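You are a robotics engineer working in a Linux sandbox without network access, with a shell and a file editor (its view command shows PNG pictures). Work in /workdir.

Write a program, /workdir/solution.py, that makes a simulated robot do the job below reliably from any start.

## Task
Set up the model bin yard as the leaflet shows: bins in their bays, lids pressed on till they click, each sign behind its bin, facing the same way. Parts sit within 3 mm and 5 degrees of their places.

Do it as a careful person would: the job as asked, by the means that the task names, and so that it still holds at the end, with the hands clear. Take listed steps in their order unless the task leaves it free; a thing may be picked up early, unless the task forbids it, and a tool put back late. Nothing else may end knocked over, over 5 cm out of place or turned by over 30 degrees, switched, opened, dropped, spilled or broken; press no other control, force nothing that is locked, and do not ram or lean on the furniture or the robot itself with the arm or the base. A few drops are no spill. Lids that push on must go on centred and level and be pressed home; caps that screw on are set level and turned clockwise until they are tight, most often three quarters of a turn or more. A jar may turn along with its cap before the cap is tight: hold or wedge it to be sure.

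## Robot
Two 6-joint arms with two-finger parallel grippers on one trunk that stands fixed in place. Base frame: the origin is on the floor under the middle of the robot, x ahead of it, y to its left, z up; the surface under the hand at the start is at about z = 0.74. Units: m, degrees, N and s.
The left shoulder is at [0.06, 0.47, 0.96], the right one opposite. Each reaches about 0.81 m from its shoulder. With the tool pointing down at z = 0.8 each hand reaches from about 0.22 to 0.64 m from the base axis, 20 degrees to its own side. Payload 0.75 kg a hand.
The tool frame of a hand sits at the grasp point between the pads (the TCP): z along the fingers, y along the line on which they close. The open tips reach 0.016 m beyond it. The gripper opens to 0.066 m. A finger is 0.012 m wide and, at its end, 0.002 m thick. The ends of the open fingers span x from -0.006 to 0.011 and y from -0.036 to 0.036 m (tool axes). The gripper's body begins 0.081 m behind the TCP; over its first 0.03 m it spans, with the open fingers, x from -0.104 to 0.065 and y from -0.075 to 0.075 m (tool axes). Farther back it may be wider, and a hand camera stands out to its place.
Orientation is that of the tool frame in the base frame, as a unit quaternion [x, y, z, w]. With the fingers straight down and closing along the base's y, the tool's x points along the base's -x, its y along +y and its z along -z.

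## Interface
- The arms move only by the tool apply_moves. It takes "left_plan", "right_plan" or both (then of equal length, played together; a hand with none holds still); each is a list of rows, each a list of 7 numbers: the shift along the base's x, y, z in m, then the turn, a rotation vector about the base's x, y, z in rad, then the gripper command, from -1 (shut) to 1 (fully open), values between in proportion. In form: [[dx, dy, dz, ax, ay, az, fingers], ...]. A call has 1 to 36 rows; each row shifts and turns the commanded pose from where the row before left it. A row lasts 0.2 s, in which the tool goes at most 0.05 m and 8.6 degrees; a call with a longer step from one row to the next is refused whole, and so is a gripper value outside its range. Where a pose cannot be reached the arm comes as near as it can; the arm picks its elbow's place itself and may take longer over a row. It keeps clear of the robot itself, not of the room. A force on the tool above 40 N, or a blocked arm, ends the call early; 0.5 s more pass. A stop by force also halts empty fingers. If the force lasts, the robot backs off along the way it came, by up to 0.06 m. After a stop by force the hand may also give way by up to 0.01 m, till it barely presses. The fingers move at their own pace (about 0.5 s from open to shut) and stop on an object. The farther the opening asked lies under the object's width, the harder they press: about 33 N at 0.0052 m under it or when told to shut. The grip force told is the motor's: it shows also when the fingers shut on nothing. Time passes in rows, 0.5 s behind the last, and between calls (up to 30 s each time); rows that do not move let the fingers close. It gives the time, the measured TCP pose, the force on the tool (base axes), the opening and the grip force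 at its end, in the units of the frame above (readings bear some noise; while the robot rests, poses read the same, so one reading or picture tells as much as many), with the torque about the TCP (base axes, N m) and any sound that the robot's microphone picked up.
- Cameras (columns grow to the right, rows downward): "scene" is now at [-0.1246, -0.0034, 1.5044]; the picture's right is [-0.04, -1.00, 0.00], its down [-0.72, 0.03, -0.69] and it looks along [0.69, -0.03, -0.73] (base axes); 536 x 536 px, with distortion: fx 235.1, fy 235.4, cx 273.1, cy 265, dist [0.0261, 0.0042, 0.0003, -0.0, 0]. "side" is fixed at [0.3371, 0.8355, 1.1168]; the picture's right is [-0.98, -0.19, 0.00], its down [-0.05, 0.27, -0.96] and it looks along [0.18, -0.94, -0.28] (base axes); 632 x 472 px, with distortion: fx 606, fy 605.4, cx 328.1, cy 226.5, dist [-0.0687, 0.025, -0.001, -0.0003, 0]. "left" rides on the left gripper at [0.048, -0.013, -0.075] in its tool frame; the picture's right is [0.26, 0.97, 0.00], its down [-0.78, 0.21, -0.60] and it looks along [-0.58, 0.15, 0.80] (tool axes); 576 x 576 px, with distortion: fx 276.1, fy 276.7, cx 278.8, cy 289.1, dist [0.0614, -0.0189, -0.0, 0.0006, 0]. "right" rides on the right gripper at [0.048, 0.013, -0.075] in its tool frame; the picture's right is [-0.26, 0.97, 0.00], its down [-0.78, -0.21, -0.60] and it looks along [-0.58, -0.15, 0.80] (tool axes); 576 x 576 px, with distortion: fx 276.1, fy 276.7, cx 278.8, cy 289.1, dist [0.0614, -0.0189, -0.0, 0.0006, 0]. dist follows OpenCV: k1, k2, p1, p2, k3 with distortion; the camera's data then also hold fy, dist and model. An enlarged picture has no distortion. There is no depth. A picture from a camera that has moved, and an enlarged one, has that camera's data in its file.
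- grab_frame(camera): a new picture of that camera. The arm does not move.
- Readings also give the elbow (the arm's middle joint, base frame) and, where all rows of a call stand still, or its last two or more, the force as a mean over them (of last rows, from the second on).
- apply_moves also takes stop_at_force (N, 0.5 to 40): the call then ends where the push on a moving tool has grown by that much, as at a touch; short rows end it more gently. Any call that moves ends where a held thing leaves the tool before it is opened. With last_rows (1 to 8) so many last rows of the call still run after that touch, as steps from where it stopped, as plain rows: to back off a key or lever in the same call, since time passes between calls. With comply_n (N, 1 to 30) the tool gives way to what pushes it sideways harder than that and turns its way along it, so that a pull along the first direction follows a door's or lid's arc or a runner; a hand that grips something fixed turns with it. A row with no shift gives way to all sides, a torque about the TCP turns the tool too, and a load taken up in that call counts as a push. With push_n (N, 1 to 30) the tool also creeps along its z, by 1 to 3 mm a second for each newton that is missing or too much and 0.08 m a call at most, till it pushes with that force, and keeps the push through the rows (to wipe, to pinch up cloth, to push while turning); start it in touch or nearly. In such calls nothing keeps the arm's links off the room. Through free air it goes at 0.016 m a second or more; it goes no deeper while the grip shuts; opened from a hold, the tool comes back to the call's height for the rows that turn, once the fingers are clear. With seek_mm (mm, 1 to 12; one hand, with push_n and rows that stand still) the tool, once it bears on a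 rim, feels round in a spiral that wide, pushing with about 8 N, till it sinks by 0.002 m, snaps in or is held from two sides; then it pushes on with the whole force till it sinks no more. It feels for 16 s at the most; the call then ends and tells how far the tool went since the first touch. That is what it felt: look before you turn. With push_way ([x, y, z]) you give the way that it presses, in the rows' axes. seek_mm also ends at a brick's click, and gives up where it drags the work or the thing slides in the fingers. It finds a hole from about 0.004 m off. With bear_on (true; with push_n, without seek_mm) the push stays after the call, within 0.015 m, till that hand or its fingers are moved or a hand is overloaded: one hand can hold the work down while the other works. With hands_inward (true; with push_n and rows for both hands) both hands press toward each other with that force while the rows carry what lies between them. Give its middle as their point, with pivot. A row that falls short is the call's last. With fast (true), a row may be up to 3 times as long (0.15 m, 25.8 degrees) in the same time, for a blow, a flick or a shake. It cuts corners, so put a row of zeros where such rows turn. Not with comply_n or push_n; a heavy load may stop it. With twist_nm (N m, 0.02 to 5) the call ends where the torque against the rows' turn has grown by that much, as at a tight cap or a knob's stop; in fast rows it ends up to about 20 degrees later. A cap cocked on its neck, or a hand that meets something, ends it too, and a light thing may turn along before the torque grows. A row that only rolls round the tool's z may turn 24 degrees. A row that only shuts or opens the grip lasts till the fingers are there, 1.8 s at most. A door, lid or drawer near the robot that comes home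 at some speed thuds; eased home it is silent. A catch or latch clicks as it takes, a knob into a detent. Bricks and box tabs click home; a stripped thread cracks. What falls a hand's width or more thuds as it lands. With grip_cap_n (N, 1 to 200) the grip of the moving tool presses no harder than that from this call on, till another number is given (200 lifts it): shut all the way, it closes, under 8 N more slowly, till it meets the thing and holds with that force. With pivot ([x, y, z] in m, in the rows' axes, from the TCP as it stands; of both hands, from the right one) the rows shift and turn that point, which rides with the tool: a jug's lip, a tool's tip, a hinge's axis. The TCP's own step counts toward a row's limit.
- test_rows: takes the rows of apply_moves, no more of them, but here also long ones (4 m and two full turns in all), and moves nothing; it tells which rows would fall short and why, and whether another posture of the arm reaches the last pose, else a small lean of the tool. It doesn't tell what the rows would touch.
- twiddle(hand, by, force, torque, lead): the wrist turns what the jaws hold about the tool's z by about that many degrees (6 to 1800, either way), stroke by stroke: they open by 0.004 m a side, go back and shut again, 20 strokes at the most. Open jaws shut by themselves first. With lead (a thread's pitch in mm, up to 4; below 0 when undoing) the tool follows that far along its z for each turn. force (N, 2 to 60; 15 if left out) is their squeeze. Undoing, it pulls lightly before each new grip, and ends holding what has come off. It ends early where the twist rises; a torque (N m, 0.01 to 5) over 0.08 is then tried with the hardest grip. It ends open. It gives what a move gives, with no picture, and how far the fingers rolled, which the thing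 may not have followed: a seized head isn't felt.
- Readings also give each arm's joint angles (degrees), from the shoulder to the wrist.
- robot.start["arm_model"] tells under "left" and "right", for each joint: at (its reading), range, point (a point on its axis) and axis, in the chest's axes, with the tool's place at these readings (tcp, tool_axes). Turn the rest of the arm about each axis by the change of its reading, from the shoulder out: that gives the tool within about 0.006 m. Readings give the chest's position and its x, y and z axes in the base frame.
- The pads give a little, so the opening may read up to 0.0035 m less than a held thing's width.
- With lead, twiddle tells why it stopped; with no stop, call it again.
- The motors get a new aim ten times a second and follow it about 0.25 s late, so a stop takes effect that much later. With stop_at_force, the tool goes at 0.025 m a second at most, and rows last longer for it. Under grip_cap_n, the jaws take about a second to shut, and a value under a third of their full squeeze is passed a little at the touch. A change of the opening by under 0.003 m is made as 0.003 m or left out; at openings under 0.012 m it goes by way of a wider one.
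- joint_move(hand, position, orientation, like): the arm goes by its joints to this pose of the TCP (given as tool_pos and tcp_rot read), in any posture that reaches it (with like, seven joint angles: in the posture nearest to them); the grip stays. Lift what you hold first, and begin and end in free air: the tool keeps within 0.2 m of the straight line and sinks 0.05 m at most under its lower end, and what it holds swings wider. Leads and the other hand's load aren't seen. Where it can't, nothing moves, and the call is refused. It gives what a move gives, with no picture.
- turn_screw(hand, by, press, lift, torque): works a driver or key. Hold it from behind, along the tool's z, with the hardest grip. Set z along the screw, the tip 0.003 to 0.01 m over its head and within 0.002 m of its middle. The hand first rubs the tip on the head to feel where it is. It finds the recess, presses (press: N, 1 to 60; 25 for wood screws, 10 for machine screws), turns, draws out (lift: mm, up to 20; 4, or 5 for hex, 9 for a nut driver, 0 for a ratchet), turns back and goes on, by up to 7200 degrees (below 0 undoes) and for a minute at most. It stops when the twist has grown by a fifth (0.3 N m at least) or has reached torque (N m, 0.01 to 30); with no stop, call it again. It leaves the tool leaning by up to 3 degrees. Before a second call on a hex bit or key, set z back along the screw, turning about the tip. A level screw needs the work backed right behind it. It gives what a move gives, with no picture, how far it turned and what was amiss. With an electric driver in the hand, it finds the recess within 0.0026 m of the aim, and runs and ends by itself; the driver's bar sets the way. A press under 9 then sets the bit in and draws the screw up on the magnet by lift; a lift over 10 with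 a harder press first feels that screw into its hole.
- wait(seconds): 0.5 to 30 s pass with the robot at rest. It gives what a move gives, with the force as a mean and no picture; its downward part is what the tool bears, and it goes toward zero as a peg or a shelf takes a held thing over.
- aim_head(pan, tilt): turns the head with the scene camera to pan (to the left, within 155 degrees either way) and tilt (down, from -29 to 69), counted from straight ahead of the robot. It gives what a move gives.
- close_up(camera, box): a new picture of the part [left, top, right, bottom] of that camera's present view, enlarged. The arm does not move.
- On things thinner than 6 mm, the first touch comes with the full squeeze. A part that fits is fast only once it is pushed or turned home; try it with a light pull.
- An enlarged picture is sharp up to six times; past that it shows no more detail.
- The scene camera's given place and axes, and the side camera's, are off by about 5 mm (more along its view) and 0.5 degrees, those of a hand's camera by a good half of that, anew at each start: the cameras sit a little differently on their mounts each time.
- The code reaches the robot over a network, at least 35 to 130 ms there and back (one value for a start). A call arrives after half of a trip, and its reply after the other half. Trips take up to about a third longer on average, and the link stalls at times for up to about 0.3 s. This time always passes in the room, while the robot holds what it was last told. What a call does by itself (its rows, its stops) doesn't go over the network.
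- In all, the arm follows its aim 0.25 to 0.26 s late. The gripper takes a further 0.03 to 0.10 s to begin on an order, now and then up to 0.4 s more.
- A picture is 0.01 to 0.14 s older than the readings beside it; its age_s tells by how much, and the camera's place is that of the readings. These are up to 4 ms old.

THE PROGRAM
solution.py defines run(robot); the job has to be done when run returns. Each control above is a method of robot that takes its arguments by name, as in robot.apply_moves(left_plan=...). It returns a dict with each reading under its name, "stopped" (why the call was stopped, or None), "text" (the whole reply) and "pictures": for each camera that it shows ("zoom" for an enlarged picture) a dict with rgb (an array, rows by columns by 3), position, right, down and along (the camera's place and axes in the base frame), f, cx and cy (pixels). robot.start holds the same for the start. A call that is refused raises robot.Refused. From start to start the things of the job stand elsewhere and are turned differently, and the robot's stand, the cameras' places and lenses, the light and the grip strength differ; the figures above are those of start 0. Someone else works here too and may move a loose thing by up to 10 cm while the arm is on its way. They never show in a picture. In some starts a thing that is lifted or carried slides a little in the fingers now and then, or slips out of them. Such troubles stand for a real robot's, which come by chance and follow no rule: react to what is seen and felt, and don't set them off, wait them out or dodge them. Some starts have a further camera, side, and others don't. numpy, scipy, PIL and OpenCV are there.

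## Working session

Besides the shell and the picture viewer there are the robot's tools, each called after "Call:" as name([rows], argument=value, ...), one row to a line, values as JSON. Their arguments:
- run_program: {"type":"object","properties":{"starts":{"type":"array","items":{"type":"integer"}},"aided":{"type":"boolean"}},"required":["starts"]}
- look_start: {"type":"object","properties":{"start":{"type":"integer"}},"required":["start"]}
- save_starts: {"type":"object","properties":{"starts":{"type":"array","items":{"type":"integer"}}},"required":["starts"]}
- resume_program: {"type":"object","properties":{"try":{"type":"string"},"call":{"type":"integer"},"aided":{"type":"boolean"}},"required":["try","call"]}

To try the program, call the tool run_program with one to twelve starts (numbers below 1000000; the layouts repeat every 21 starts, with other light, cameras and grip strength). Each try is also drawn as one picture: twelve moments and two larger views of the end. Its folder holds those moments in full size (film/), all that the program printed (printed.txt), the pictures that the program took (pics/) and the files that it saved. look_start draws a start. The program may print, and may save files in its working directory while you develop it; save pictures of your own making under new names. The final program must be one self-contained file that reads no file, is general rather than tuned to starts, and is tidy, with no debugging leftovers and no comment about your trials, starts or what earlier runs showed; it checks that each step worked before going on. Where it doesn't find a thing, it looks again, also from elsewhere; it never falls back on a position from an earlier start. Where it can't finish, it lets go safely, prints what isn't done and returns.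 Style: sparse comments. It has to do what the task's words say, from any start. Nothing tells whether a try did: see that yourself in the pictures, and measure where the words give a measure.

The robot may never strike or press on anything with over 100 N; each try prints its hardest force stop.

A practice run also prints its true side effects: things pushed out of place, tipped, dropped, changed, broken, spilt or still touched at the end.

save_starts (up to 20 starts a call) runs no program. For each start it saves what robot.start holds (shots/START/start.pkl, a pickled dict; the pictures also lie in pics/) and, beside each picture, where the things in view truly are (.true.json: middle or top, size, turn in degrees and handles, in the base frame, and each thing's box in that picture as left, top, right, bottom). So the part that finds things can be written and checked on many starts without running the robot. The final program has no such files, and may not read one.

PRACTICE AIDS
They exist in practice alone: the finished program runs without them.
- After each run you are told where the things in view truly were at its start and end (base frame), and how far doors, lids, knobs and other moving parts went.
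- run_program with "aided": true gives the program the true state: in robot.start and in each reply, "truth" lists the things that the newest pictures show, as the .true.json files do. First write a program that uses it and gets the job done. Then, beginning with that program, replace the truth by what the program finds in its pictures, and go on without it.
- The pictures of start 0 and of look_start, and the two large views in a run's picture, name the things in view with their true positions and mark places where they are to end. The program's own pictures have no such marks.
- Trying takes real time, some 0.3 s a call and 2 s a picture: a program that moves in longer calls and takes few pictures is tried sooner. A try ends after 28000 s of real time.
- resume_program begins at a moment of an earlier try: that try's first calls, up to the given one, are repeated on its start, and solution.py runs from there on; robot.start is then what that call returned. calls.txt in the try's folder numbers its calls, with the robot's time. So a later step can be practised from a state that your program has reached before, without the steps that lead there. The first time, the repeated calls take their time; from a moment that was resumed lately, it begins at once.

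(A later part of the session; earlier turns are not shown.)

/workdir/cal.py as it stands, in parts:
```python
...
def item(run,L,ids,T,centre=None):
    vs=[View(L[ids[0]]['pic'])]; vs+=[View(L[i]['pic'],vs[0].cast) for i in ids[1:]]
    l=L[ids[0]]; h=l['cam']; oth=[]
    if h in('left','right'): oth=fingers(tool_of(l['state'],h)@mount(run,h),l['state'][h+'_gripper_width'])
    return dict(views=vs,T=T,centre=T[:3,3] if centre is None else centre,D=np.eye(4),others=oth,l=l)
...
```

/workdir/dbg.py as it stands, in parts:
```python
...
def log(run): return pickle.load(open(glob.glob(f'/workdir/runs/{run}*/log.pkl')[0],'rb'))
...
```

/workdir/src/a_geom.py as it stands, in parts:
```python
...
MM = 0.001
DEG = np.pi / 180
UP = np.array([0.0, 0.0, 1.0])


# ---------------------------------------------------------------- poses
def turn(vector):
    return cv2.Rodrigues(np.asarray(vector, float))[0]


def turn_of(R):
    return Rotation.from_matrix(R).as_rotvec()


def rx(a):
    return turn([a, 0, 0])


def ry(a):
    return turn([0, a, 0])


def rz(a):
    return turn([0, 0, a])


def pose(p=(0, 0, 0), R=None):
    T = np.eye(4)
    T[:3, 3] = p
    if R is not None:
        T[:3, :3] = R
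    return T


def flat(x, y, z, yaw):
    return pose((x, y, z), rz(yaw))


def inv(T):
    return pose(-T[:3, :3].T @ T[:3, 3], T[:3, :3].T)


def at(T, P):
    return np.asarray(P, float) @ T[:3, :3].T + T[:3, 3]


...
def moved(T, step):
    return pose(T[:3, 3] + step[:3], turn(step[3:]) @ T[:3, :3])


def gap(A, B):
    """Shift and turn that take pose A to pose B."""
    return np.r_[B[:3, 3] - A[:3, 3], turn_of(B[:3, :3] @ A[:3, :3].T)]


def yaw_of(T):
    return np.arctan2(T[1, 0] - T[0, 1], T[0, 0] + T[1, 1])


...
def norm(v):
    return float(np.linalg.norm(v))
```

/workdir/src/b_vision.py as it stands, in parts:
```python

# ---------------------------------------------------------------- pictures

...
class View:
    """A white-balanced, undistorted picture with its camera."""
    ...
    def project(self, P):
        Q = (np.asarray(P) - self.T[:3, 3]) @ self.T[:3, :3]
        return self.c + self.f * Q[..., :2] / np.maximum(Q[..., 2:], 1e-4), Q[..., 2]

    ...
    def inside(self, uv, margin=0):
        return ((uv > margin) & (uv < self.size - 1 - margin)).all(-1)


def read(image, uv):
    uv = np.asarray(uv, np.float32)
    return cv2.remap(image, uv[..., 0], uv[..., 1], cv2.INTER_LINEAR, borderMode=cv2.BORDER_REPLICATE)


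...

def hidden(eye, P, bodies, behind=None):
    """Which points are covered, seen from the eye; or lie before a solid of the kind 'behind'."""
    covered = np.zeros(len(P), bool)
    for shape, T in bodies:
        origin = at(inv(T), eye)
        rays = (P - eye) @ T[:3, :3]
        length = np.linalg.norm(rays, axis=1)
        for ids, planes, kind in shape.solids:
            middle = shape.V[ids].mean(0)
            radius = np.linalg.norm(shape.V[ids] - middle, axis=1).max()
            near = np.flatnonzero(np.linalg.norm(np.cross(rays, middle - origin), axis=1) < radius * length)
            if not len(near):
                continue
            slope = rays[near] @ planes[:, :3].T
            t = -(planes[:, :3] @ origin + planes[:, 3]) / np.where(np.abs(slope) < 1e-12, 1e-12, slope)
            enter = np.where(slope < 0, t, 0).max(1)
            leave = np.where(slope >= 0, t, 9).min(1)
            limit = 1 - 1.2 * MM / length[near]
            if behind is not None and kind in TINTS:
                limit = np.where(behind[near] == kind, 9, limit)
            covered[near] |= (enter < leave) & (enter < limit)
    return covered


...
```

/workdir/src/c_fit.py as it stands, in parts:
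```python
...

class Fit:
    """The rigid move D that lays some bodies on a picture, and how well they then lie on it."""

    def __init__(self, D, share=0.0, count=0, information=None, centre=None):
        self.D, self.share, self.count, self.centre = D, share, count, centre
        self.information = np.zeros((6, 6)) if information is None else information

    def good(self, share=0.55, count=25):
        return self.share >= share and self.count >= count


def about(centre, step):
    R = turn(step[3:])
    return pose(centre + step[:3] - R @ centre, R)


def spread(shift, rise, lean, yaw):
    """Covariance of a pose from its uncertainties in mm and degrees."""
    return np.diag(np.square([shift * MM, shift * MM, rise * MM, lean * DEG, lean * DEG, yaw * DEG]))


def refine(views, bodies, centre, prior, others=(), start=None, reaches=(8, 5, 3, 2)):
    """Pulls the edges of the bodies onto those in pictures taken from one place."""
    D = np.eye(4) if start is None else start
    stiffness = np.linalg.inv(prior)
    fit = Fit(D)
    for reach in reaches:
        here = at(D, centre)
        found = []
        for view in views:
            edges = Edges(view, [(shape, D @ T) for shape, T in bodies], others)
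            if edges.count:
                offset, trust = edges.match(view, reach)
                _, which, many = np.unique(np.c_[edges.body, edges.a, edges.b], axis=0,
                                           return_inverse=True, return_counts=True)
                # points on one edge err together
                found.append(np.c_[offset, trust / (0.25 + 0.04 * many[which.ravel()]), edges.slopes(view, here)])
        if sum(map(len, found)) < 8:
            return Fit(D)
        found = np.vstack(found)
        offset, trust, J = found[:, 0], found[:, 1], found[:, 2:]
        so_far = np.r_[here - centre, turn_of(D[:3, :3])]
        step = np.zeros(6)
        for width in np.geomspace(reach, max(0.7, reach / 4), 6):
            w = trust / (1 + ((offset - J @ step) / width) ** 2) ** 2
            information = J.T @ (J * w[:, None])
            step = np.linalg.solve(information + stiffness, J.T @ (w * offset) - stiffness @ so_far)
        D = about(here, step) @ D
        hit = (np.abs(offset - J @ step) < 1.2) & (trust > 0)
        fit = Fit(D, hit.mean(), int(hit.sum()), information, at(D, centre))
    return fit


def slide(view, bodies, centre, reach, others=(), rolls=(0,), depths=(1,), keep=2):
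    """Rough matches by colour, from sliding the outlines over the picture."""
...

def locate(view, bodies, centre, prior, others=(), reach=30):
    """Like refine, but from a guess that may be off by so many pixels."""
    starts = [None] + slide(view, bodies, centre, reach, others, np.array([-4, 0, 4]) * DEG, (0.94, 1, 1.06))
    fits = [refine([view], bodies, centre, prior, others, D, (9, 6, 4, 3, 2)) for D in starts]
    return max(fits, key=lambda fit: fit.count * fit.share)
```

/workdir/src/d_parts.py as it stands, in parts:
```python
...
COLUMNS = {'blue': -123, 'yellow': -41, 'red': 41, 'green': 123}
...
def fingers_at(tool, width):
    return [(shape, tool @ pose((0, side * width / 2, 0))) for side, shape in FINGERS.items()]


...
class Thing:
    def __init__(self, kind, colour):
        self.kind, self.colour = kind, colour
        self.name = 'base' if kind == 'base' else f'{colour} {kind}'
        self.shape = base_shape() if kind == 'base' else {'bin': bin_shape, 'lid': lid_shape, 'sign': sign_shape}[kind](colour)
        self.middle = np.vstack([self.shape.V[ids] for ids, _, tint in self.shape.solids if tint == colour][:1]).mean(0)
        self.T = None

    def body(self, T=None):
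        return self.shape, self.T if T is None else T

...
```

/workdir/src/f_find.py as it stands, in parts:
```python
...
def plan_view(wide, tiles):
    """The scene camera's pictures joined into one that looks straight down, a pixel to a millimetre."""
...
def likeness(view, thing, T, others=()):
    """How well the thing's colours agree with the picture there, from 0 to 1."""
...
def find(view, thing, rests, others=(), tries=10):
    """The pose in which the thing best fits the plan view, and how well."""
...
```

```bash
cd /workdir && cat > src/e_arm.py <<'E'


# ---------------------------------------------------------------- arms

UPPER, FOREARM, HAND = np.array([0.06, 0, 0.3]), 0.3, 0.1997
LIMITS = np.array([[-150, 150], [-100, 66], [36, 168], [-160, 160], [14, 120], [-165, 165]]) * DEG
# how far each joint's aim runs ahead before the joint follows
PLAY = np.array([0.16, 0.74, 0.37, 0.22, 0.24, 0.19]) * DEG
# likely size of an arm's errors: joint offsets, its stand's place and turn, its hand's place and turn
ERRORS = np.r_[np.array([1.2, 0.8, 0.8, 2.5, 2, 2.5]) * DEG, np.array([1.5, 1.5, 3]) * MM, np.array([0.4, 0.4, 0.1]) * DEG,
               np.ones(3) * MM, np.ones(3) * 0.4 * DEG]
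OPEN = 0.066


class Trouble(Exception):
    """A step did not work out."""


def tool_turn(heading, tilt=0.0, lean=0.0):
    """Fingers down and the camera looking along the heading; tilt swings the tips that way, lean to the side."""
    return rz(heading) @ rx(lean) @ ry(np.pi - tilt)


class Arm:
    """Poses are where the tool truly is, as far as the errors of the readings are known."""

    def __init__(self, robot, side):
        self.robot, self.side = robot, side
        self.shoulder = np.array([0.06, 0.47 if side == 'left' else -0.47, 0.9601])
        self.rest = pose((0.33, 1.06 * self.shoulder[1], 1.05), tool_turn(0))
        self.error = np.zeros(len(ERRORS))
        self.slack = np.zeros(6)
        self.fingers = 1.0
        self.held = self.in_hand = self.held_width = None
        self.sounds = ''
        self.note(robot.start)

    def note(self, reply):
        R = Rotation.from_quat(reply[self.side + '_tcp_rot']).as_matrix()
        self.q = self.solve(pose(reply[self.side + '_tool_pos'], R))
        self.width = reply[self.side + '_gripper_width']
        self.force = np.array(reply[self.side + '_ft_force'])

    def forward(self, q):
        R = rz(q[0]) @ ry(q[1])
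        elbow = self.shoulder + R @ UPPER
        R = R @ ry(q[2])
        wrist = elbow + FOREARM * R[:, 2]
        R = R @ rz(q[3]) @ ry(q[4]) @ rz(q[5])
        return pose(wrist + HAND * R[:, 2], R)

    def solve(self, T):
        x, y, z = T[:3, 3] - HAND * T[:3, 2] - self.shoulder
        a = norm(UPPER)
        bend = np.arccos(np.clip((x * x + y * y + z * z - a * a - FOREARM ** 2) / (2 * a * FOREARM), -1, 1))
        rise = np.arctan2(np.hypot(x, y), z) - np.arctan2(FOREARM * np.sin(bend), a + FOREARM * np.cos(bend))
        crank = np.arctan2(UPPER[0], UPPER[2])
        swing = np.arctan2(y, x)
        W = (rz(swing) @ ry(rise + bend)).T @ T[:3, :3]
        return np.array([swing, rise - crank, bend + crank, np.arctan2(W[1, 2], W[0, 2]),
                         np.arccos(np.clip(W[2, 2], -1, 1)), np.arctan2(W[2, 1], -W[2, 0])])

    def true(self, q, error=None):
        e = self.error if error is None else error
        return about(self.shoulder, e[6:12]) @ self.forward(q + e[:6]) @ about(np.zeros(3), e[12:])

    def joints(self, T):
        e = self.error
        return self.solve(inv(about(self.shoulder, e[6:12])) @ T @ inv(about(np.zeros(3), e[12:]))) - e[:6]

    @property
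    def tool(self):
        return self.true(self.q)

    def error_slopes(self):
        T = self.tool
        return np.array([gap(T, self.true(self.q, self.error + d)) for d in np.eye(len(ERRORS)) * 1e-4]).T / 1e-4

    def margin(self, T):
        """How far the joints would be from their limits."""
        q = self.joints(T)
        return np.minimum(q - LIMITS[:, 0], LIMITS[:, 1] - q).min()

    def send(self, postures, **options):
        """Moves the joints' aims as the postures differ from the present one; False if something stopped that."""
        before = self.q
        poses = [self.forward(q) for q in [before, *postures]]
        steps = []
        for A, B in zip(poses, poses[1:]):
            step = gap(A, B)
            n = int(max(norm(step[:3]) / 0.048, norm(step[3:]) / (8.3 * DEG))) + 1
            steps += [step / n] * n
        for first in range(0, len(steps), 36):
            rows = [[*map(float, step), self.fingers] for step in steps[first:first + 36]]
            reply = self.robot.apply_moves(**{self.side + '_plan': rows}, **options)
            self.note(reply)
            self.sounds += str(reply.get('sound', ''))
            if reply['stopped']:
                break
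        if len(postures) > 2:
            for step in np.diff([before, *postures], axis=0):
                self.slack = np.clip(self.slack + step, -PLAY, PLAY)
        else:
            self.slack = np.clip(self.slack + postures[-1] - self.q, -PLAY - 0.08 * DEG, PLAY + 0.08 * DEG)
        if self.held and self.width < self.held_width - 4 * MM:
            raise Trouble(f'the {self.held.name} slipped out')
        return not reply['stopped']

    def route(self, goals, stride=0.03):
        """Poses on straight lines through the goals, turning the way that the wrist allows."""
        poses = [self.tool]
        for B in goals:
            A = poses[-1]
            qa, qb = self.joints(A), self.joints(B)
            step = gap(A, B)
            far = np.abs(qb - qa)[3:].max()
            n = int(max(norm(step[:3]) / stride, far / (6 * DEG), norm(step[3:]) / (6 * DEG))) + 1
            for t in np.arange(1, n + 1) / n:
                T = moved(A, t * step)
                if far > 60 * DEG:
                    R = self.true(qa + t * (qb - qa))[:3, :3]
                    axis = (1 - t) * A[:3, 2] + t * B[:3, 2]
                    T[:3, :3] = turn(np.cross(R[:, 2], axis / norm(axis))) @ R
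                poses.append(T)
        return poses[1:]

    def travel(self, goals, stride=0.03, **options):
        postures = [self.joints(T) for T in self.route(goals, stride)]
        if len(postures) <= 2:
            return self.nudge(goals[-1], **options)
        lead = -self.slack
        for k, step in enumerate(np.diff([self.q, *postures], axis=0)):
            lead = np.clip(lead + self.slack + 4 * step, -PLAY, PLAY) - self.slack
            postures[k] = postures[k] + lead
        return self.send(postures, **options)

    def nudge(self, goal, **options):
        """A short move that also takes up the play of the joints."""
        wanted = self.joints(goal) - self.q
        weight = np.tanh(wanted / (0.12 * DEG))
        return self.send([self.q + wanted + weight * PLAY - np.abs(weight) * self.slack], **options)

    def settle(self, goal, within=1.5 * MM, tries=4):
        for _ in range(tries):
            off = gap(self.tool, goal)
            if norm(off[:3]) < within and norm(off[3:]) < 1.5 * DEG:
                return
            self.travel([goal])

    def grip(self, width, **options):
        self.fingers = float(np.clip(2 * width / OPEN - 1, -1, 1))
        self.send([self.q], **options)

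    def release(self, width=OPEN):
        self.held = None
        self.grip(width)
E
cat > src/g_sight.py <<'E'


# ---------------------------------------------------------------- keeping track of things

BOARD = 0.748
STRAY = spread(0.35, 0.35, 0.1, 0.1)


class Sight:
    """Knows where things are, and learns the arms' errors from pictures of the base."""

    def __init__(self, robot, arms):
        self.robot, self.arms = robot, arms
        self.base = Thing('base', 'brown')
        self.parts = [Thing(kind, colour) for kind in ('bin', 'lid', 'sign') for colour in COLUMNS]
        self.covariance = np.diag(np.square(np.r_[ERRORS, ERRORS, 0.01, 0.01, 2 * DEG]))
        self.scene_fix = np.eye(4)
        self.casts, self.mounts, self.read_mounts = {}, {}, {}
        self.plan = None
        for arm in arms:
            self.mount_camera(arm, robot.start['pictures'][arm.side])

    def mount_camera(self, arm, picture):
        """Finds from the fingertips how the hand's camera sits."""
        view = View(picture)
        prior = spread(3, 3, 0.3, 0.3)
        fit = refine([view], fingers_at(arm.tool, arm.width), view.T[:3, 3], prior, reaches=(30, 22, 16, 10, 6, 3, 2))
        self.casts[arm.side] = view.cast
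        self.read_mounts[arm.side] = inv(arm.tool) @ view.T
        self.mounts[arm.side] = inv(fit.D @ arm.tool) @ view.T

    def bodies(self, *without):
        return [thing.body() for thing in [self.base, *self.parts] if thing.T is not None and thing not in without]

    def move_base(self, T):
        D = T @ inv(self.base.T)
        for thing in [self.base, *(part for part in self.parts if part.home)]:
            thing.T = D @ thing.T

    def forget_base(self):
        self.covariance[-3:, -3:] += np.diag(np.square([0.015, 0.015, 4 * DEG]))

    def zoom(self, camera, wide, point, radius):
        (u, v), depth = wide.project(point)
        half = float(np.clip(wide.f[0] * radius / max(depth, 0.02), wide.size[0] / 12, wide.size[0] / 3))
        u, v = np.clip([u, v], half, wide.size - half)
        box = [float(u - half), float(v - half), float(u + half), float(v + half)]
        view = View(self.robot.close_up(camera=camera, box=box)['pictures']['zoom'], wide.cast)
        view.T = wide.T
        return view

    def overview(self):
        wide = View(self.robot.grab_frame(camera='scene')['pictures']['scene'])
        wide.T = self.scene_fix @ wide.T
        self.plan = plan_view(wide, [self.zoom('scene', wide, (0.52, y, TABLE), 0.28) for y in (0.38, -0.38, 0)])
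        return self.plan

    def survey(self):
        """Looks over the table for the base and for all that isn't in its place yet."""
        plan = self.overview()
        score, T = find(plan, self.base, [pose((0, 0, TABLE))], tries=6)
        if score < 0.5:
            raise Trouble('the base is not to be seen')
        T = flat(*T[:2, 3], TABLE, yaw_of(T))
        if self.base.T is None:
            self.base.T = T
        self.move_base(T)
        self.forget_base()
        for part in self.parts:
            if not part.home and all(arm.held is not part for arm in self.arms):
                score, T = find(plan, part, [pose((0, 0, BOARD))], self.bodies(part))
                part.T = T if score > 0.5 else None
                print('survey', part.name, round(score, 2))

    def mend_scene_camera(self):
        plan = self.overview()
        fit = locate(plan, [self.base.body()], plan.T[:3, 3], spread(5, 6, 0.5, 0.5), self.bodies(self.base), 24, self.base.centre())
        if fit.good():
            self.scene_fix = inv(fit.D) @ self.scene_fix

    def look(self, arm):
        view = View(self.robot.grab_frame(camera=arm.side)['pictures'][arm.side], self.casts[arm.side])
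        q = arm.solve(view.T @ inv(self.read_mounts[arm.side]))
        arm.slack, arm.q = arm.slack + arm.q - q, q
        self.follow(arm, [view])
        return view

    def follow(self, arm, views):
        for view in views:
            view.T = arm.tool @ self.mounts[arm.side]
        if arm.held and arm.held is not self.base:
            arm.held.T = arm.tool @ arm.in_hand

    def see_base(self, arm, views, reach=0):
        """The base's pose as these pictures show it; improves the knowledge of the arm's errors."""
        base, centre = self.base, arm.tool[:3, 3]
        first = self.arms.index(arm) * len(ERRORS)
        G = np.zeros((6, len(self.covariance)))
        G[:, first:first + len(ERRORS)] = -arm.error_slopes()
        G[:2, -3:-1] = np.eye(2)
        G[:, -1] = np.r_[np.cross(UP, centre - base.T[:3, 3]), UP]
        kept = self.covariance.copy()
        kept[-3:, -3:] += np.diag(np.square([0.3 * MM, 0.3 * MM, 0.1 * DEG]))
        loose = kept.copy()
        loose[-3:, -3:] += np.diag(np.square([0.015, 0.015, 4 * DEG]))
        prior = G @ loose @ G.T + STRAY
        others = self.bodies(base) + fingers_at(arm.tool, arm.width)
        fit = match(views, [base.body()], centre, prior, others, reach, 0.75)
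        print('  base', arm.side, round(fit.share, 2), fit.count, (fit.step / UNITS).round(1))
        if not fit.good(0.7, 60):
            return None
        pull = (fit.information + np.linalg.inv(prior)) @ fit.step
        for P in (kept, loose):
            stiffness = np.linalg.inv(G @ P @ G.T + STRAY)
            after = np.linalg.inv(fit.information + stiffness)
            step = after @ pull
            if step @ stiffness @ step < 25:
                break
        gain = P @ G.T @ stiffness
        change = gain @ step
        self.covariance = P - gain @ (np.linalg.inv(stiffness) - after) @ gain.T
        seen = inv(arm.tool) @ fit.D @ base.T
        for number, each in enumerate(self.arms):
            each.error = each.error + change[number * len(ERRORS):(number + 1) * len(ERRORS)]
        self.move_base(flat(*(base.T[:2, 3] + change[-3:-1]), TABLE, yaw_of(base.T) + change[-1]))
        self.follow(arm, views)
        return arm.tool @ seen

    def see(self, arm, views, thing, prior, reach=0, poses=None):
        """Fits a part to these pictures, from its pose as known or from each of the poses."""
        others = self.bodies(thing) + fingers_at(arm.tool, arm.width)
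        fits = [(match(views, [thing.body(T)], thing.centre(T), prior, others, reach, 0.7), T) for T in poses or [thing.T]]
        fit, T = max(fits, key=lambda item: item[0].share * min(item[0].count, 60))
        T = fit.D @ T
        like = likeness(views[0], thing, T, others)
        print('  ', thing.name, [round(f.share, 2) for f, _ in fits], fit.count, round(like, 2), (fit.step / UNITS).round(1))
        if not fit.good(0.45, 25) or like < 0.55:
            return False
        thing.T = T
        if arm.held is thing:
            arm.in_hand = inv(arm.tool) @ T
        return True
E
python3 - <<'E'
s=open('/workdir/src/c_fit.py').read()
a=s.index('class Fit'); b=s.index('def about')
s=s[:a]+'''class Fit:
    """The rigid move D that lays some bodies on a picture, and how well they then lie on it."""

    def __init__(self, D, centre, share=0.0, count=0, information=None):
        self.D, self.share, self.count, self.information = D, share, count, information
        self.step = np.r_[at(D, centre) - centre, turn_of(D[:3, :3])]

    def good(self, share=0.55, count=25):
        return self.share >= share and self.count >= count


'''+s[b:]
s=s.replace('fit = Fit(D)\n','fit = Fit(D, centre)\n').replace('return Fit(D)','return Fit(D, centre)').replace('Fit(D, hit.mean(), int(hit.sum()), information, at(D, centre))','Fit(D, centre, float(hit.mean()), int(hit.sum()), information)')
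s=s.replace("        so_far = np.r_[here - centre, turn_of(D[:3, :3])]\n","").replace("stiffness @ so_far","stiffness @ fit.step")
a=s.index('def locate')
s=s[:a]+'''def locate(view, bodies, centre, prior, others=(), reach=30, middle=None):
    """Like refine, but from a guess that may be off by so many pixels."""
    middle = centre if middle is None else middle
    starts = [None] + slide(view, bodies, middle, reach, others, np.array([-4, 0, 4]) * DEG, (0.94, 1, 1.06), 3)
    fits = [refine([view], bodies, centre, prior, others, D, (12, 8, 5, 3, 2)) for D in starts]
    return max(fits, key=lambda fit: fit.count * fit.share)


def match(views, bodies, centre, prior, others, reach, enough):
    """Fits to a wide picture, searching farther if need be, and then to its enlarged parts as well."""
    fit = refine(views[:1], bodies, centre, prior, others)
    if reach > 20 or not fit.good(enough):
        middle = np.mean([at(T, shape.V).mean(0) for shape, T in bodies], 0)
        if not views[0].inside(views[0].project(middle)[0], 60):
            middle = centre
        wider = locate(views[0], bodies, centre, prior, others, max(reach, 16), middle)
        fit = max(fit, wider, key=lambda each: each.count * each.share)
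    if len(views) > 1:
        sharp = refine(views, bodies, centre, prior, others, fit.D, (5, 3, 2))
        sharp.share = (sharp.share + fit.share) / 2
        return sharp
    return fit
'''
open('/workdir/src/c_fit.py','w').write(s)
s=open('/workdir/src/a_geom.py').read()
s=s.replace("UP = np.array([0.0, 0.0, 1.0])\n","UP = np.array([0.0, 0.0, 1.0])\nUNITS = np.array([MM] * 3 + [DEG] * 3)\n")
open('/workdir/src/a_geom.py','w').write(s)
s=open('/workdir/src/d_parts.py').read()
s=s.replace("        self.T = None\n","        self.T = None\n        self.home = False\n        self.skin = self.shape.skin()\n")
open('/workdir/src/d_parts.py','w').write(s)
s=open('/workdir/src/b_vision.py').read()
s=s.replace('''

def hidden(''','''
    def skin(self, spacing=7 * MM):
        """Points all over the solids' surfaces."""
        points = []
        for ids, _, _ in self.solids:
            for a, b, c in self.V[ids][ConvexHull(self.V[ids]).simplices]:
                n = int(max(norm(b - a), norm(c - a), norm(c - b)) / spacing) + 1
                i, j = np.triu_indices(n + 1)
                points.append(a + np.outer(i, b - a) / n + np.outer(j - i, c - a) / n)
        points = np.vstack(points)
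        return points[np.unique(np.round(points / (0.6 * spacing)), axis=0, return_index=True)[1]]

    def distance(self, P):
        """About how far the nearest of the points is."""
        low, high = self.V.min(0) - 0.04, self.V.max(0) + 0.04
        P = P[((P > low) & (P < high)).all(1)]
        if not len(P):
            return 0.04
        return min((P @ planes[:, :3].T + planes[:, 3]).max(1).min() for _, planes, _ in self.solids)


def hidden(''')
open('/workdir/src/b_vision.py','w').write(s)
E
./py - <<'E'
from dbg import *
print([k for k in log('009_start0')[3]['state']])
for k in('base','bin','lid','sign'): t=Thing(k,'brown' if k=='base' else 'red'); print(len(t.skin),t.middle)
E
```

```text
['stopped', 't', 'left_tool_pos', 'left_tcp_rot', 'left_ft_force', 'left_ft_torque', 'left_gripper_width', 'left_grip_force', 'left_joint angles', 'left_elbow', 'right_tool_pos', 'right_tcp_rot', 'right_ft_force', 'right_ft_torque', 'right_gripper_width', 'right_grip_force', 'right_joint angles', 'right_elbow', "left joints allow a turn about the tool's z of", 'chest position', 'chest axes', 'head pan, tilt']
5304 [0.    0.058 0.029]
908 [-0.    -0.     0.051]
578 [ 0.    -0.     0.008]
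336 [-0.    -0.     0.107]
```

```bash
cd /workdir && ls && wc -l src/*.py && cat build.py py && cat src/a_geom.py src/b_vision.py
```

```text
__pycache__
build.py
cal.py
core.py
dbg.py
explib.py
frload.py
kin.py
mont.py
pics
py
runs
shots
solution.py
src
start0
t
truthlib.py
   83 src/a_geom.py
  257 src/b_vision.py
  115 src/c_fit.py
   96 src/d_parts.py
  156 src/e_arm.py
  115 src/f_find.py
  142 src/g_sight.py
  964 total
import glob,sys
src=''.join(open(f).read() for f in sorted(glob.glob('/workdir/src/*.py')))
open('/workdir/core.py','w').write(src)
#!/bin/sh
cd /workdir; python3 build.py; OMP_NUM_THREADS=1 OPENBLAS_NUM_THREADS=1 PYTHONPATH=/workdir:$PYTHONPATH exec python3 "$@"
"""Sets up the model bin yard: bins into their bays, lids pressed on, signs behind them."""
import itertools

import cv2
import numpy as np
from scipy.spatial import ConvexHull
from scipy.spatial.transform import Rotation

MM = 0.001
DEG = np.pi / 180
UP = np.array([0.0, 0.0, 1.0])
UNITS = np.array([MM] * 3 + [DEG] * 3)


# ---------------------------------------------------------------- poses

def turn(vector):
    return cv2.Rodrigues(np.asarray(vector, float))[0]


def turn_of(R):
    return Rotation.from_matrix(R).as_rotvec()


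def rx(a):
    return turn([a, 0, 0])


def ry(a):
    return turn([0, a, 0])


def rz(a):
    return turn([0, 0, a])


def pose(p=(0, 0, 0), R=None):
    T = np.eye(4)
    T[:3, 3] = p
    if R is not None:
        T[:3, :3] = R
    return T


def flat(x, y, z, yaw):
    return pose((x, y, z), rz(yaw))


def inv(T):
    return pose(-T[:3, :3].T @ T[:3, 3], T[:3, :3].T)


def at(T, P):
    return np.asarray(P, float) @ T[:3, :3].T + T[:3, 3]


def shifted(T, d):
    return pose(T[:3, 3] + d, T[:3, :3])


def moved(T, step):
    return pose(T[:3, 3] + step[:3], turn(step[3:]) @ T[:3, :3])


def gap(A, B):
    """Shift and turn that take pose A to pose B."""
    return np.r_[B[:3, 3] - A[:3, 3], turn_of(B[:3, :3] @ A[:3, :3].T)]


def yaw_of(T):
    return np.arctan2(T[1, 0] - T[0, 1], T[0, 0] + T[1, 1])


def lean_of(T):
    return np.arccos(np.clip(T[2, 2], -1, 1))


def wrap(a):
    return (a + np.pi) % (2 * np.pi) - np.pi


def norm(v):
    return float(np.linalg.norm(v))


# ---------------------------------------------------------------- pictures

# hue range in degrees and least saturation
TINTS = {'red': (-14, 11, 0.55), 'yellow': (39, 60, 0.64), 'green': (80, 155, 0.45),
         'blue': (212, 245, 0.45), 'brown': (11, 27, 0.42)}


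def ramp(x, middle, width):
    return np.clip((x - middle) / width + 0.5, 0, 1)


class View:
    """A white-balanced, undistorted picture with its camera."""

    def __init__(self, picture, cast=None):
        self.f = np.array([picture['f'], picture.get('fy', picture['f'])], float)
        self.c = np.array([picture['cx'], picture['cy']], float) - 0.5
        axes = np.array([picture['right'], picture['down'], picture['along']], float).T
        self.T = pose(picture['position'], Rotation.from_matrix(axes).as_matrix())
        rgb = np.asarray(picture['rgb'], np.float32)[..., :3]
        self.size = np.array(rgb.shape[1::-1])
        if np.any(picture.get('dist', 0)):
            K = np.array([[self.f[0], 0, self.c[0]], [0, self.f[1], self.c[1]], [0, 0, 1]])
            maps = cv2.initUndistortRectifyMap(K, np.array(picture['dist'], float), None, K,
                                               tuple(map(int, self.size)), cv2.CV_32FC1)
            rgb = cv2.remap(rgb, *maps, cv2.INTER_LINEAR, borderMode=cv2.BORDER_REPLICATE)
        self.raw = rgb
        smooth = cv2.GaussianBlur(rgb, (0, 0), 1.0)
        self.cast = self.colour_cast(smooth) if cast is None else cast
        self.rgb = cv2.GaussianBlur(rgb, (0, 0), 0.6) / self.cast
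        self.hsv = cv2.cvtColor(smooth / self.cast, cv2.COLOR_RGB2HSV)
        self.white = max(60.0, float(np.percentile(self.hsv[::4, ::4, 2], 90)))
        self.maps = {}

    @staticmethod
    def colour_cast(rgb):
        px = rgb[::3, ::3].reshape(-1, 3)
        cast = np.ones(3, np.float32)
        for spread in (0.27, 0.1):
            top, low = (px / cast).max(1), (px / cast).min(1)
            grey = px[(top > 60) & (px.max(1) < 248) & (top - low < spread * top)]
            if len(grey) > 200:
                cast = np.median(grey / grey.mean(1, keepdims=True), 0)
        return cast

    def tint(self, kind):
        """How much each pixel looks like that kind of surface, from 0 to 1."""
        if kind not in self.maps:
            h, s, v = cv2.split(self.hsv)
            if kind in TINTS:
                low, high, least = TINTS[kind]
                off = np.abs((h - (low + high) / 2 + 180) % 360 - 180)
                m = ramp(-off, (low - high) / 2, 4) * ramp(s, least, 0.16) * ramp(s * v, 0.13 * self.white, 10)
            elif kind == 'pale':
                m = ramp(-s, -0.25, 0.15) * ramp(v, 0.5 * self.white, 0.25 * self.white)
            else:
                m = ramp(-v, -0.25 * self.white, 0.12 * self.white)
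            self.maps[kind] = m.astype(np.float32)
        return self.maps[kind]

    def project(self, P):
        Q = (np.asarray(P) - self.T[:3, 3]) @ self.T[:3, :3]
        return self.c + self.f * Q[..., :2] / np.maximum(Q[..., 2:], 1e-4), Q[..., 2]

    def ray(self, uv):
        d = (np.asarray(uv, float) - self.c) / self.f
        return np.concatenate([d, np.ones(d.shape[:-1] + (1,))], -1) @ self.T[:3, :3].T

    def on_level(self, uv, z):
        d = self.ray(uv)
        return self.T[:3, 3] + d * ((z - self.T[2, 3]) / np.minimum(d[..., 2:], -1e-6))

    def inside(self, uv, margin=0):
        return ((uv > margin) & (uv < self.size - 1 - margin)).all(-1)


def read(image, uv):
    uv = np.asarray(uv, np.float32)
    return cv2.remap(image, uv[..., 0], uv[..., 1], cv2.INTER_LINEAR, borderMode=cv2.BORDER_REPLICATE)


# ---------------------------------------------------------------- shapes

def ring(w, d, z, r=0.0, x=0.0, y=0.0):
    """Counter-clockwise outline of a level rectangle with rounded corners."""
    points = []
    for k, (sx, sy) in enumerate(((1, 1), (-1, 1), (-1, -1), (1, -1))):
        for a in (k + np.linspace(0, 1, 4 if r else 1)) * np.pi / 2:
            points.append((x + sx * (w / 2 - r) + r * np.cos(a), y + sy * (d / 2 - r) + r * np.sin(a), z))
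    return np.array(points)


def block(w, d, z0, z1, r=0.0, x=0.0, y=0.0):
    """A box whose edges are all rounded by r."""
    if not r:
        return np.vstack([ring(w, d, z, 0, x, y) for z in (z0, z1)])
    rings = []
    for a in (0, 0.7, np.pi / 2):
        cut, rise = r * (1 - np.cos(a)), r * (1 - np.sin(a))
        rings += [ring(w - 2 * cut, d - 2 * cut, z, r - cut + 1e-6, x, y) for z in (z0 + rise, z1 - rise)]
    return np.vstack(rings)


class Shape:
    """Convex solids and the outlines drawn on them, given in mm."""

    def __init__(self):
        self.V = np.zeros((0, 3))
        self.solids = []
        self.lines = []

    def _add(self, points):
        first = len(self.V)
        self.V = np.vstack([self.V, np.asarray(points, float) * MM])
        return np.arange(first, len(self.V))

    def solid(self, points, kind=None):
        ids = self._add(points)
        planes = ConvexHull(self.V[ids]).equations
        planes = planes[np.unique(planes.round(5), axis=0, return_index=True)[1]]
        self.solids.append((ids, planes, kind))

    def outline(self, points, kind, sides=None):
        """Counter-clockwise as seen from outside; kind tells what lies within."""
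        ids = self._add(points)
        P = self.V[ids]
        normal = np.cross(P, np.roll(P, -1, 0)).sum(0)
        for k in range(len(ids)) if sides is None else sides:
            self.lines.append((ids[k], ids[(k + 1) % len(ids)], kind, normal / norm(normal)))

    def skin(self, spacing=7 * MM):
        """Points all over the solids' surfaces."""
        points = []
        for ids, _, _ in self.solids:
            for a, b, c in self.V[ids][ConvexHull(self.V[ids]).simplices]:
                n = int(max(norm(b - a), norm(c - a), norm(c - b)) / spacing) + 1
                i, j = np.triu_indices(n + 1)
                points.append(a + np.outer(i, b - a) / n + np.outer(j - i, c - a) / n)
        points = np.vstack(points)
        return points[np.unique(np.round(points / (0.6 * spacing)), axis=0, return_index=True)[1]]

    def distance(self, P):
        """About how far the nearest of the points is."""
        low, high = self.V.min(0) - 0.04, self.V.max(0) + 0.04
        P = P[((P > low) & (P < high)).all(1)]
        if not len(P):
            return 0.04
        return min((P @ planes[:, :3].T + planes[:, 3]).max(1).min() for _, planes, _ in self.solids)


def hidden(eye, P, bodies, behind=None):
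    """Which points are covered, seen from the eye; or lie before a solid of the kind 'behind'."""
    covered = np.zeros(len(P), bool)
    for shape, T in bodies:
        origin = at(inv(T), eye)
        rays = (P - eye) @ T[:3, :3]
        length = np.linalg.norm(rays, axis=1)
        for ids, planes, kind in shape.solids:
            middle = shape.V[ids].mean(0)
            radius = np.linalg.norm(shape.V[ids] - middle, axis=1).max()
            near = np.flatnonzero(np.linalg.norm(np.cross(rays, middle - origin), axis=1) < radius * length)
            if not len(near):
                continue
            slope = rays[near] @ planes[:, :3].T
            t = -(planes[:, :3] @ origin + planes[:, 3]) / np.where(np.abs(slope) < 1e-12, 1e-12, slope)
            enter = np.where(slope < 0, t, 0).max(1)
            leave = np.where(slope >= 0, t, 9).min(1)
            limit = 1 - 1.2 * MM / length[near]
            if behind is not None and kind in TINTS:
                limit = np.where(behind[near] == kind, 9, limit)
            covered[near] |= (enter < leave) & (enter < limit)
    return covered


class Edges:
    """Visible points on the edges of some bodies, with their outward normals in the picture."""

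    def __init__(self, view, bodies, others=(), spacing=5.0):
        eye = view.T[:3, 3]
        rows = []
        for number, (shape, T) in enumerate(bodies):
            W = at(T, shape.V)
            uv, depth = view.project(W)
            sight = at(inv(T), eye)
            lines = [(a, b, kind, 0) for a, b, kind, normal in shape.lines
                     if normal @ (sight - shape.V[a]) > 0.12 * norm(sight - shape.V[a])]
            for ids, _, kind in shape.solids:
                if kind and depth[ids].min() > 0.01:
                    hull = ids[cv2.convexHull(uv[ids].astype(np.float32), clockwise=True, returnPoints=False)[:, 0]]
                    lines += [(a, b, kind, 1) for a, b in zip(hull, np.roll(hull, -1))]
            for a, b, kind, rim in lines:
                near = max(0.04, (depth[a] + depth[b]) / 2)
                span = norm(uv[a] - uv[b]) if min(depth[a], depth[b]) > 0.03 else norm(W[a] - W[b]) * view.f[0] / near
                if span > 0.8 * spacing:
                    n = int(min(span / spacing, 90)) or 1
                    rows += [(number, a, b, t, kind, rim, W[a], W[b]) for t in (np.arange(n) + 0.5) / n]
        self.count = 0
        if not rows:
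            return
        body, a, b, t, kind, rim, A, B = map(np.array, zip(*rows))
        P = A + (B - A) * t[:, None]
        uv, depth = view.project(P)
        along = view.project(P + (B - A) * 1e-3)[0] - uv
        along /= np.linalg.norm(along, axis=1, keepdims=True) + 1e-12
        out = along[:, ::-1] * [-1, 1]
        keep = np.flatnonzero((depth > 0.02) & view.inside(uv, 6))
        everything = list(bodies) + list(others)
        beside = eye + view.ray(uv[keep] + 2.5 * out[keep]) * depth[keep, None]
        clear = ~hidden(eye, P[keep], everything)
        clear &= ~(hidden(eye, beside, everything, kind[keep]) & (rim[keep] > 0))
        keep = keep[clear]
        self.count = len(keep)
        self.body, self.a, self.b, self.t, self.kind = body[keep], a[keep], b[keep], t[keep], kind[keep]
        self.P, self.uv, self.out, self.depth = P[keep], uv[keep], out[keep], depth[keep]

    def evidence(self, view, reach):
        """For each point, how like its edge the picture is at each offset along the normal."""
        steps = np.arange(-reach - 5, reach + 6)
        uv = self.uv[:, None] + steps[None, :, None] * self.out[:, None]
        side = self.out[:, None, ::-1] * [1.3, -1.3]
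        rgb = (read(view.rgb, uv) + read(view.rgb, uv + side) + read(view.rgb, uv - side)) / 3
        slope = np.gradient(rgb, axis=1)
        level = rgb.max(2) + 0.2 * view.white
        strength = np.linalg.norm(slope, axis=2) / np.sqrt(3)
        brighter = slope.mean(2)
        gate = np.ones_like(strength)
        for kind in set(self.kind):
            k = self.kind == kind
            if kind in ('dark', 'black'):
                strength[k] = np.maximum(brighter[k], 0)
            elif kind == 'light':
                strength[k] = np.maximum(-brighter[k], 0)
            if kind in TINTS or kind in ('pale', 'black'):
                m = read(view.tint(kind), uv[k])
                within = np.maximum(np.roll(m, 2, 1), np.roll(m, 4, 1))
                beyond = np.minimum(np.roll(m, -2, 1), np.roll(m, -4, 1))
                gate[k] = within if kind == 'pale' else np.clip(1.5 * (within - beyond), 0.25 * within, 1)
        gate *= view.inside(uv, 2)
        peak = (strength >= np.roll(strength, 1, 1)) & (strength > np.roll(strength, -1, 1))
        before, after = np.roll(strength, 1, 1), np.roll(strength, -1, 1)
        place = steps + 0.5 * (before - after) / np.minimum(before + after - 2 * strength, -1e-6)
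        score = np.minimum(strength / level / 0.06, 1) ** 2 * gate * peak * (0.7 + 0.3 * np.tanh(5 * strength / level))
        return place[:, 5:-5], score[:, 5:-5]

    def match(self, view, reach):
        place, score = self.evidence(view, int(np.ceil(reach)))
        best = (score * np.exp(-(place / reach) ** 2)).argmax(1)
        rows = np.arange(self.count)
        return place[rows, best], np.where(score[rows, best] > 0.08, score[rows, best], 0)

    def slopes(self, view, centre):
        """Change of each offset with a shift of the bodies and a turn about the centre."""
        a = self.out * view.f / self.depth[:, None]
        g = np.c_[a, -(a * (self.uv - view.c) / view.f).sum(1)] @ view.T[:3, :3].T
        return np.c_[g, np.cross(self.P - centre, g)]
```

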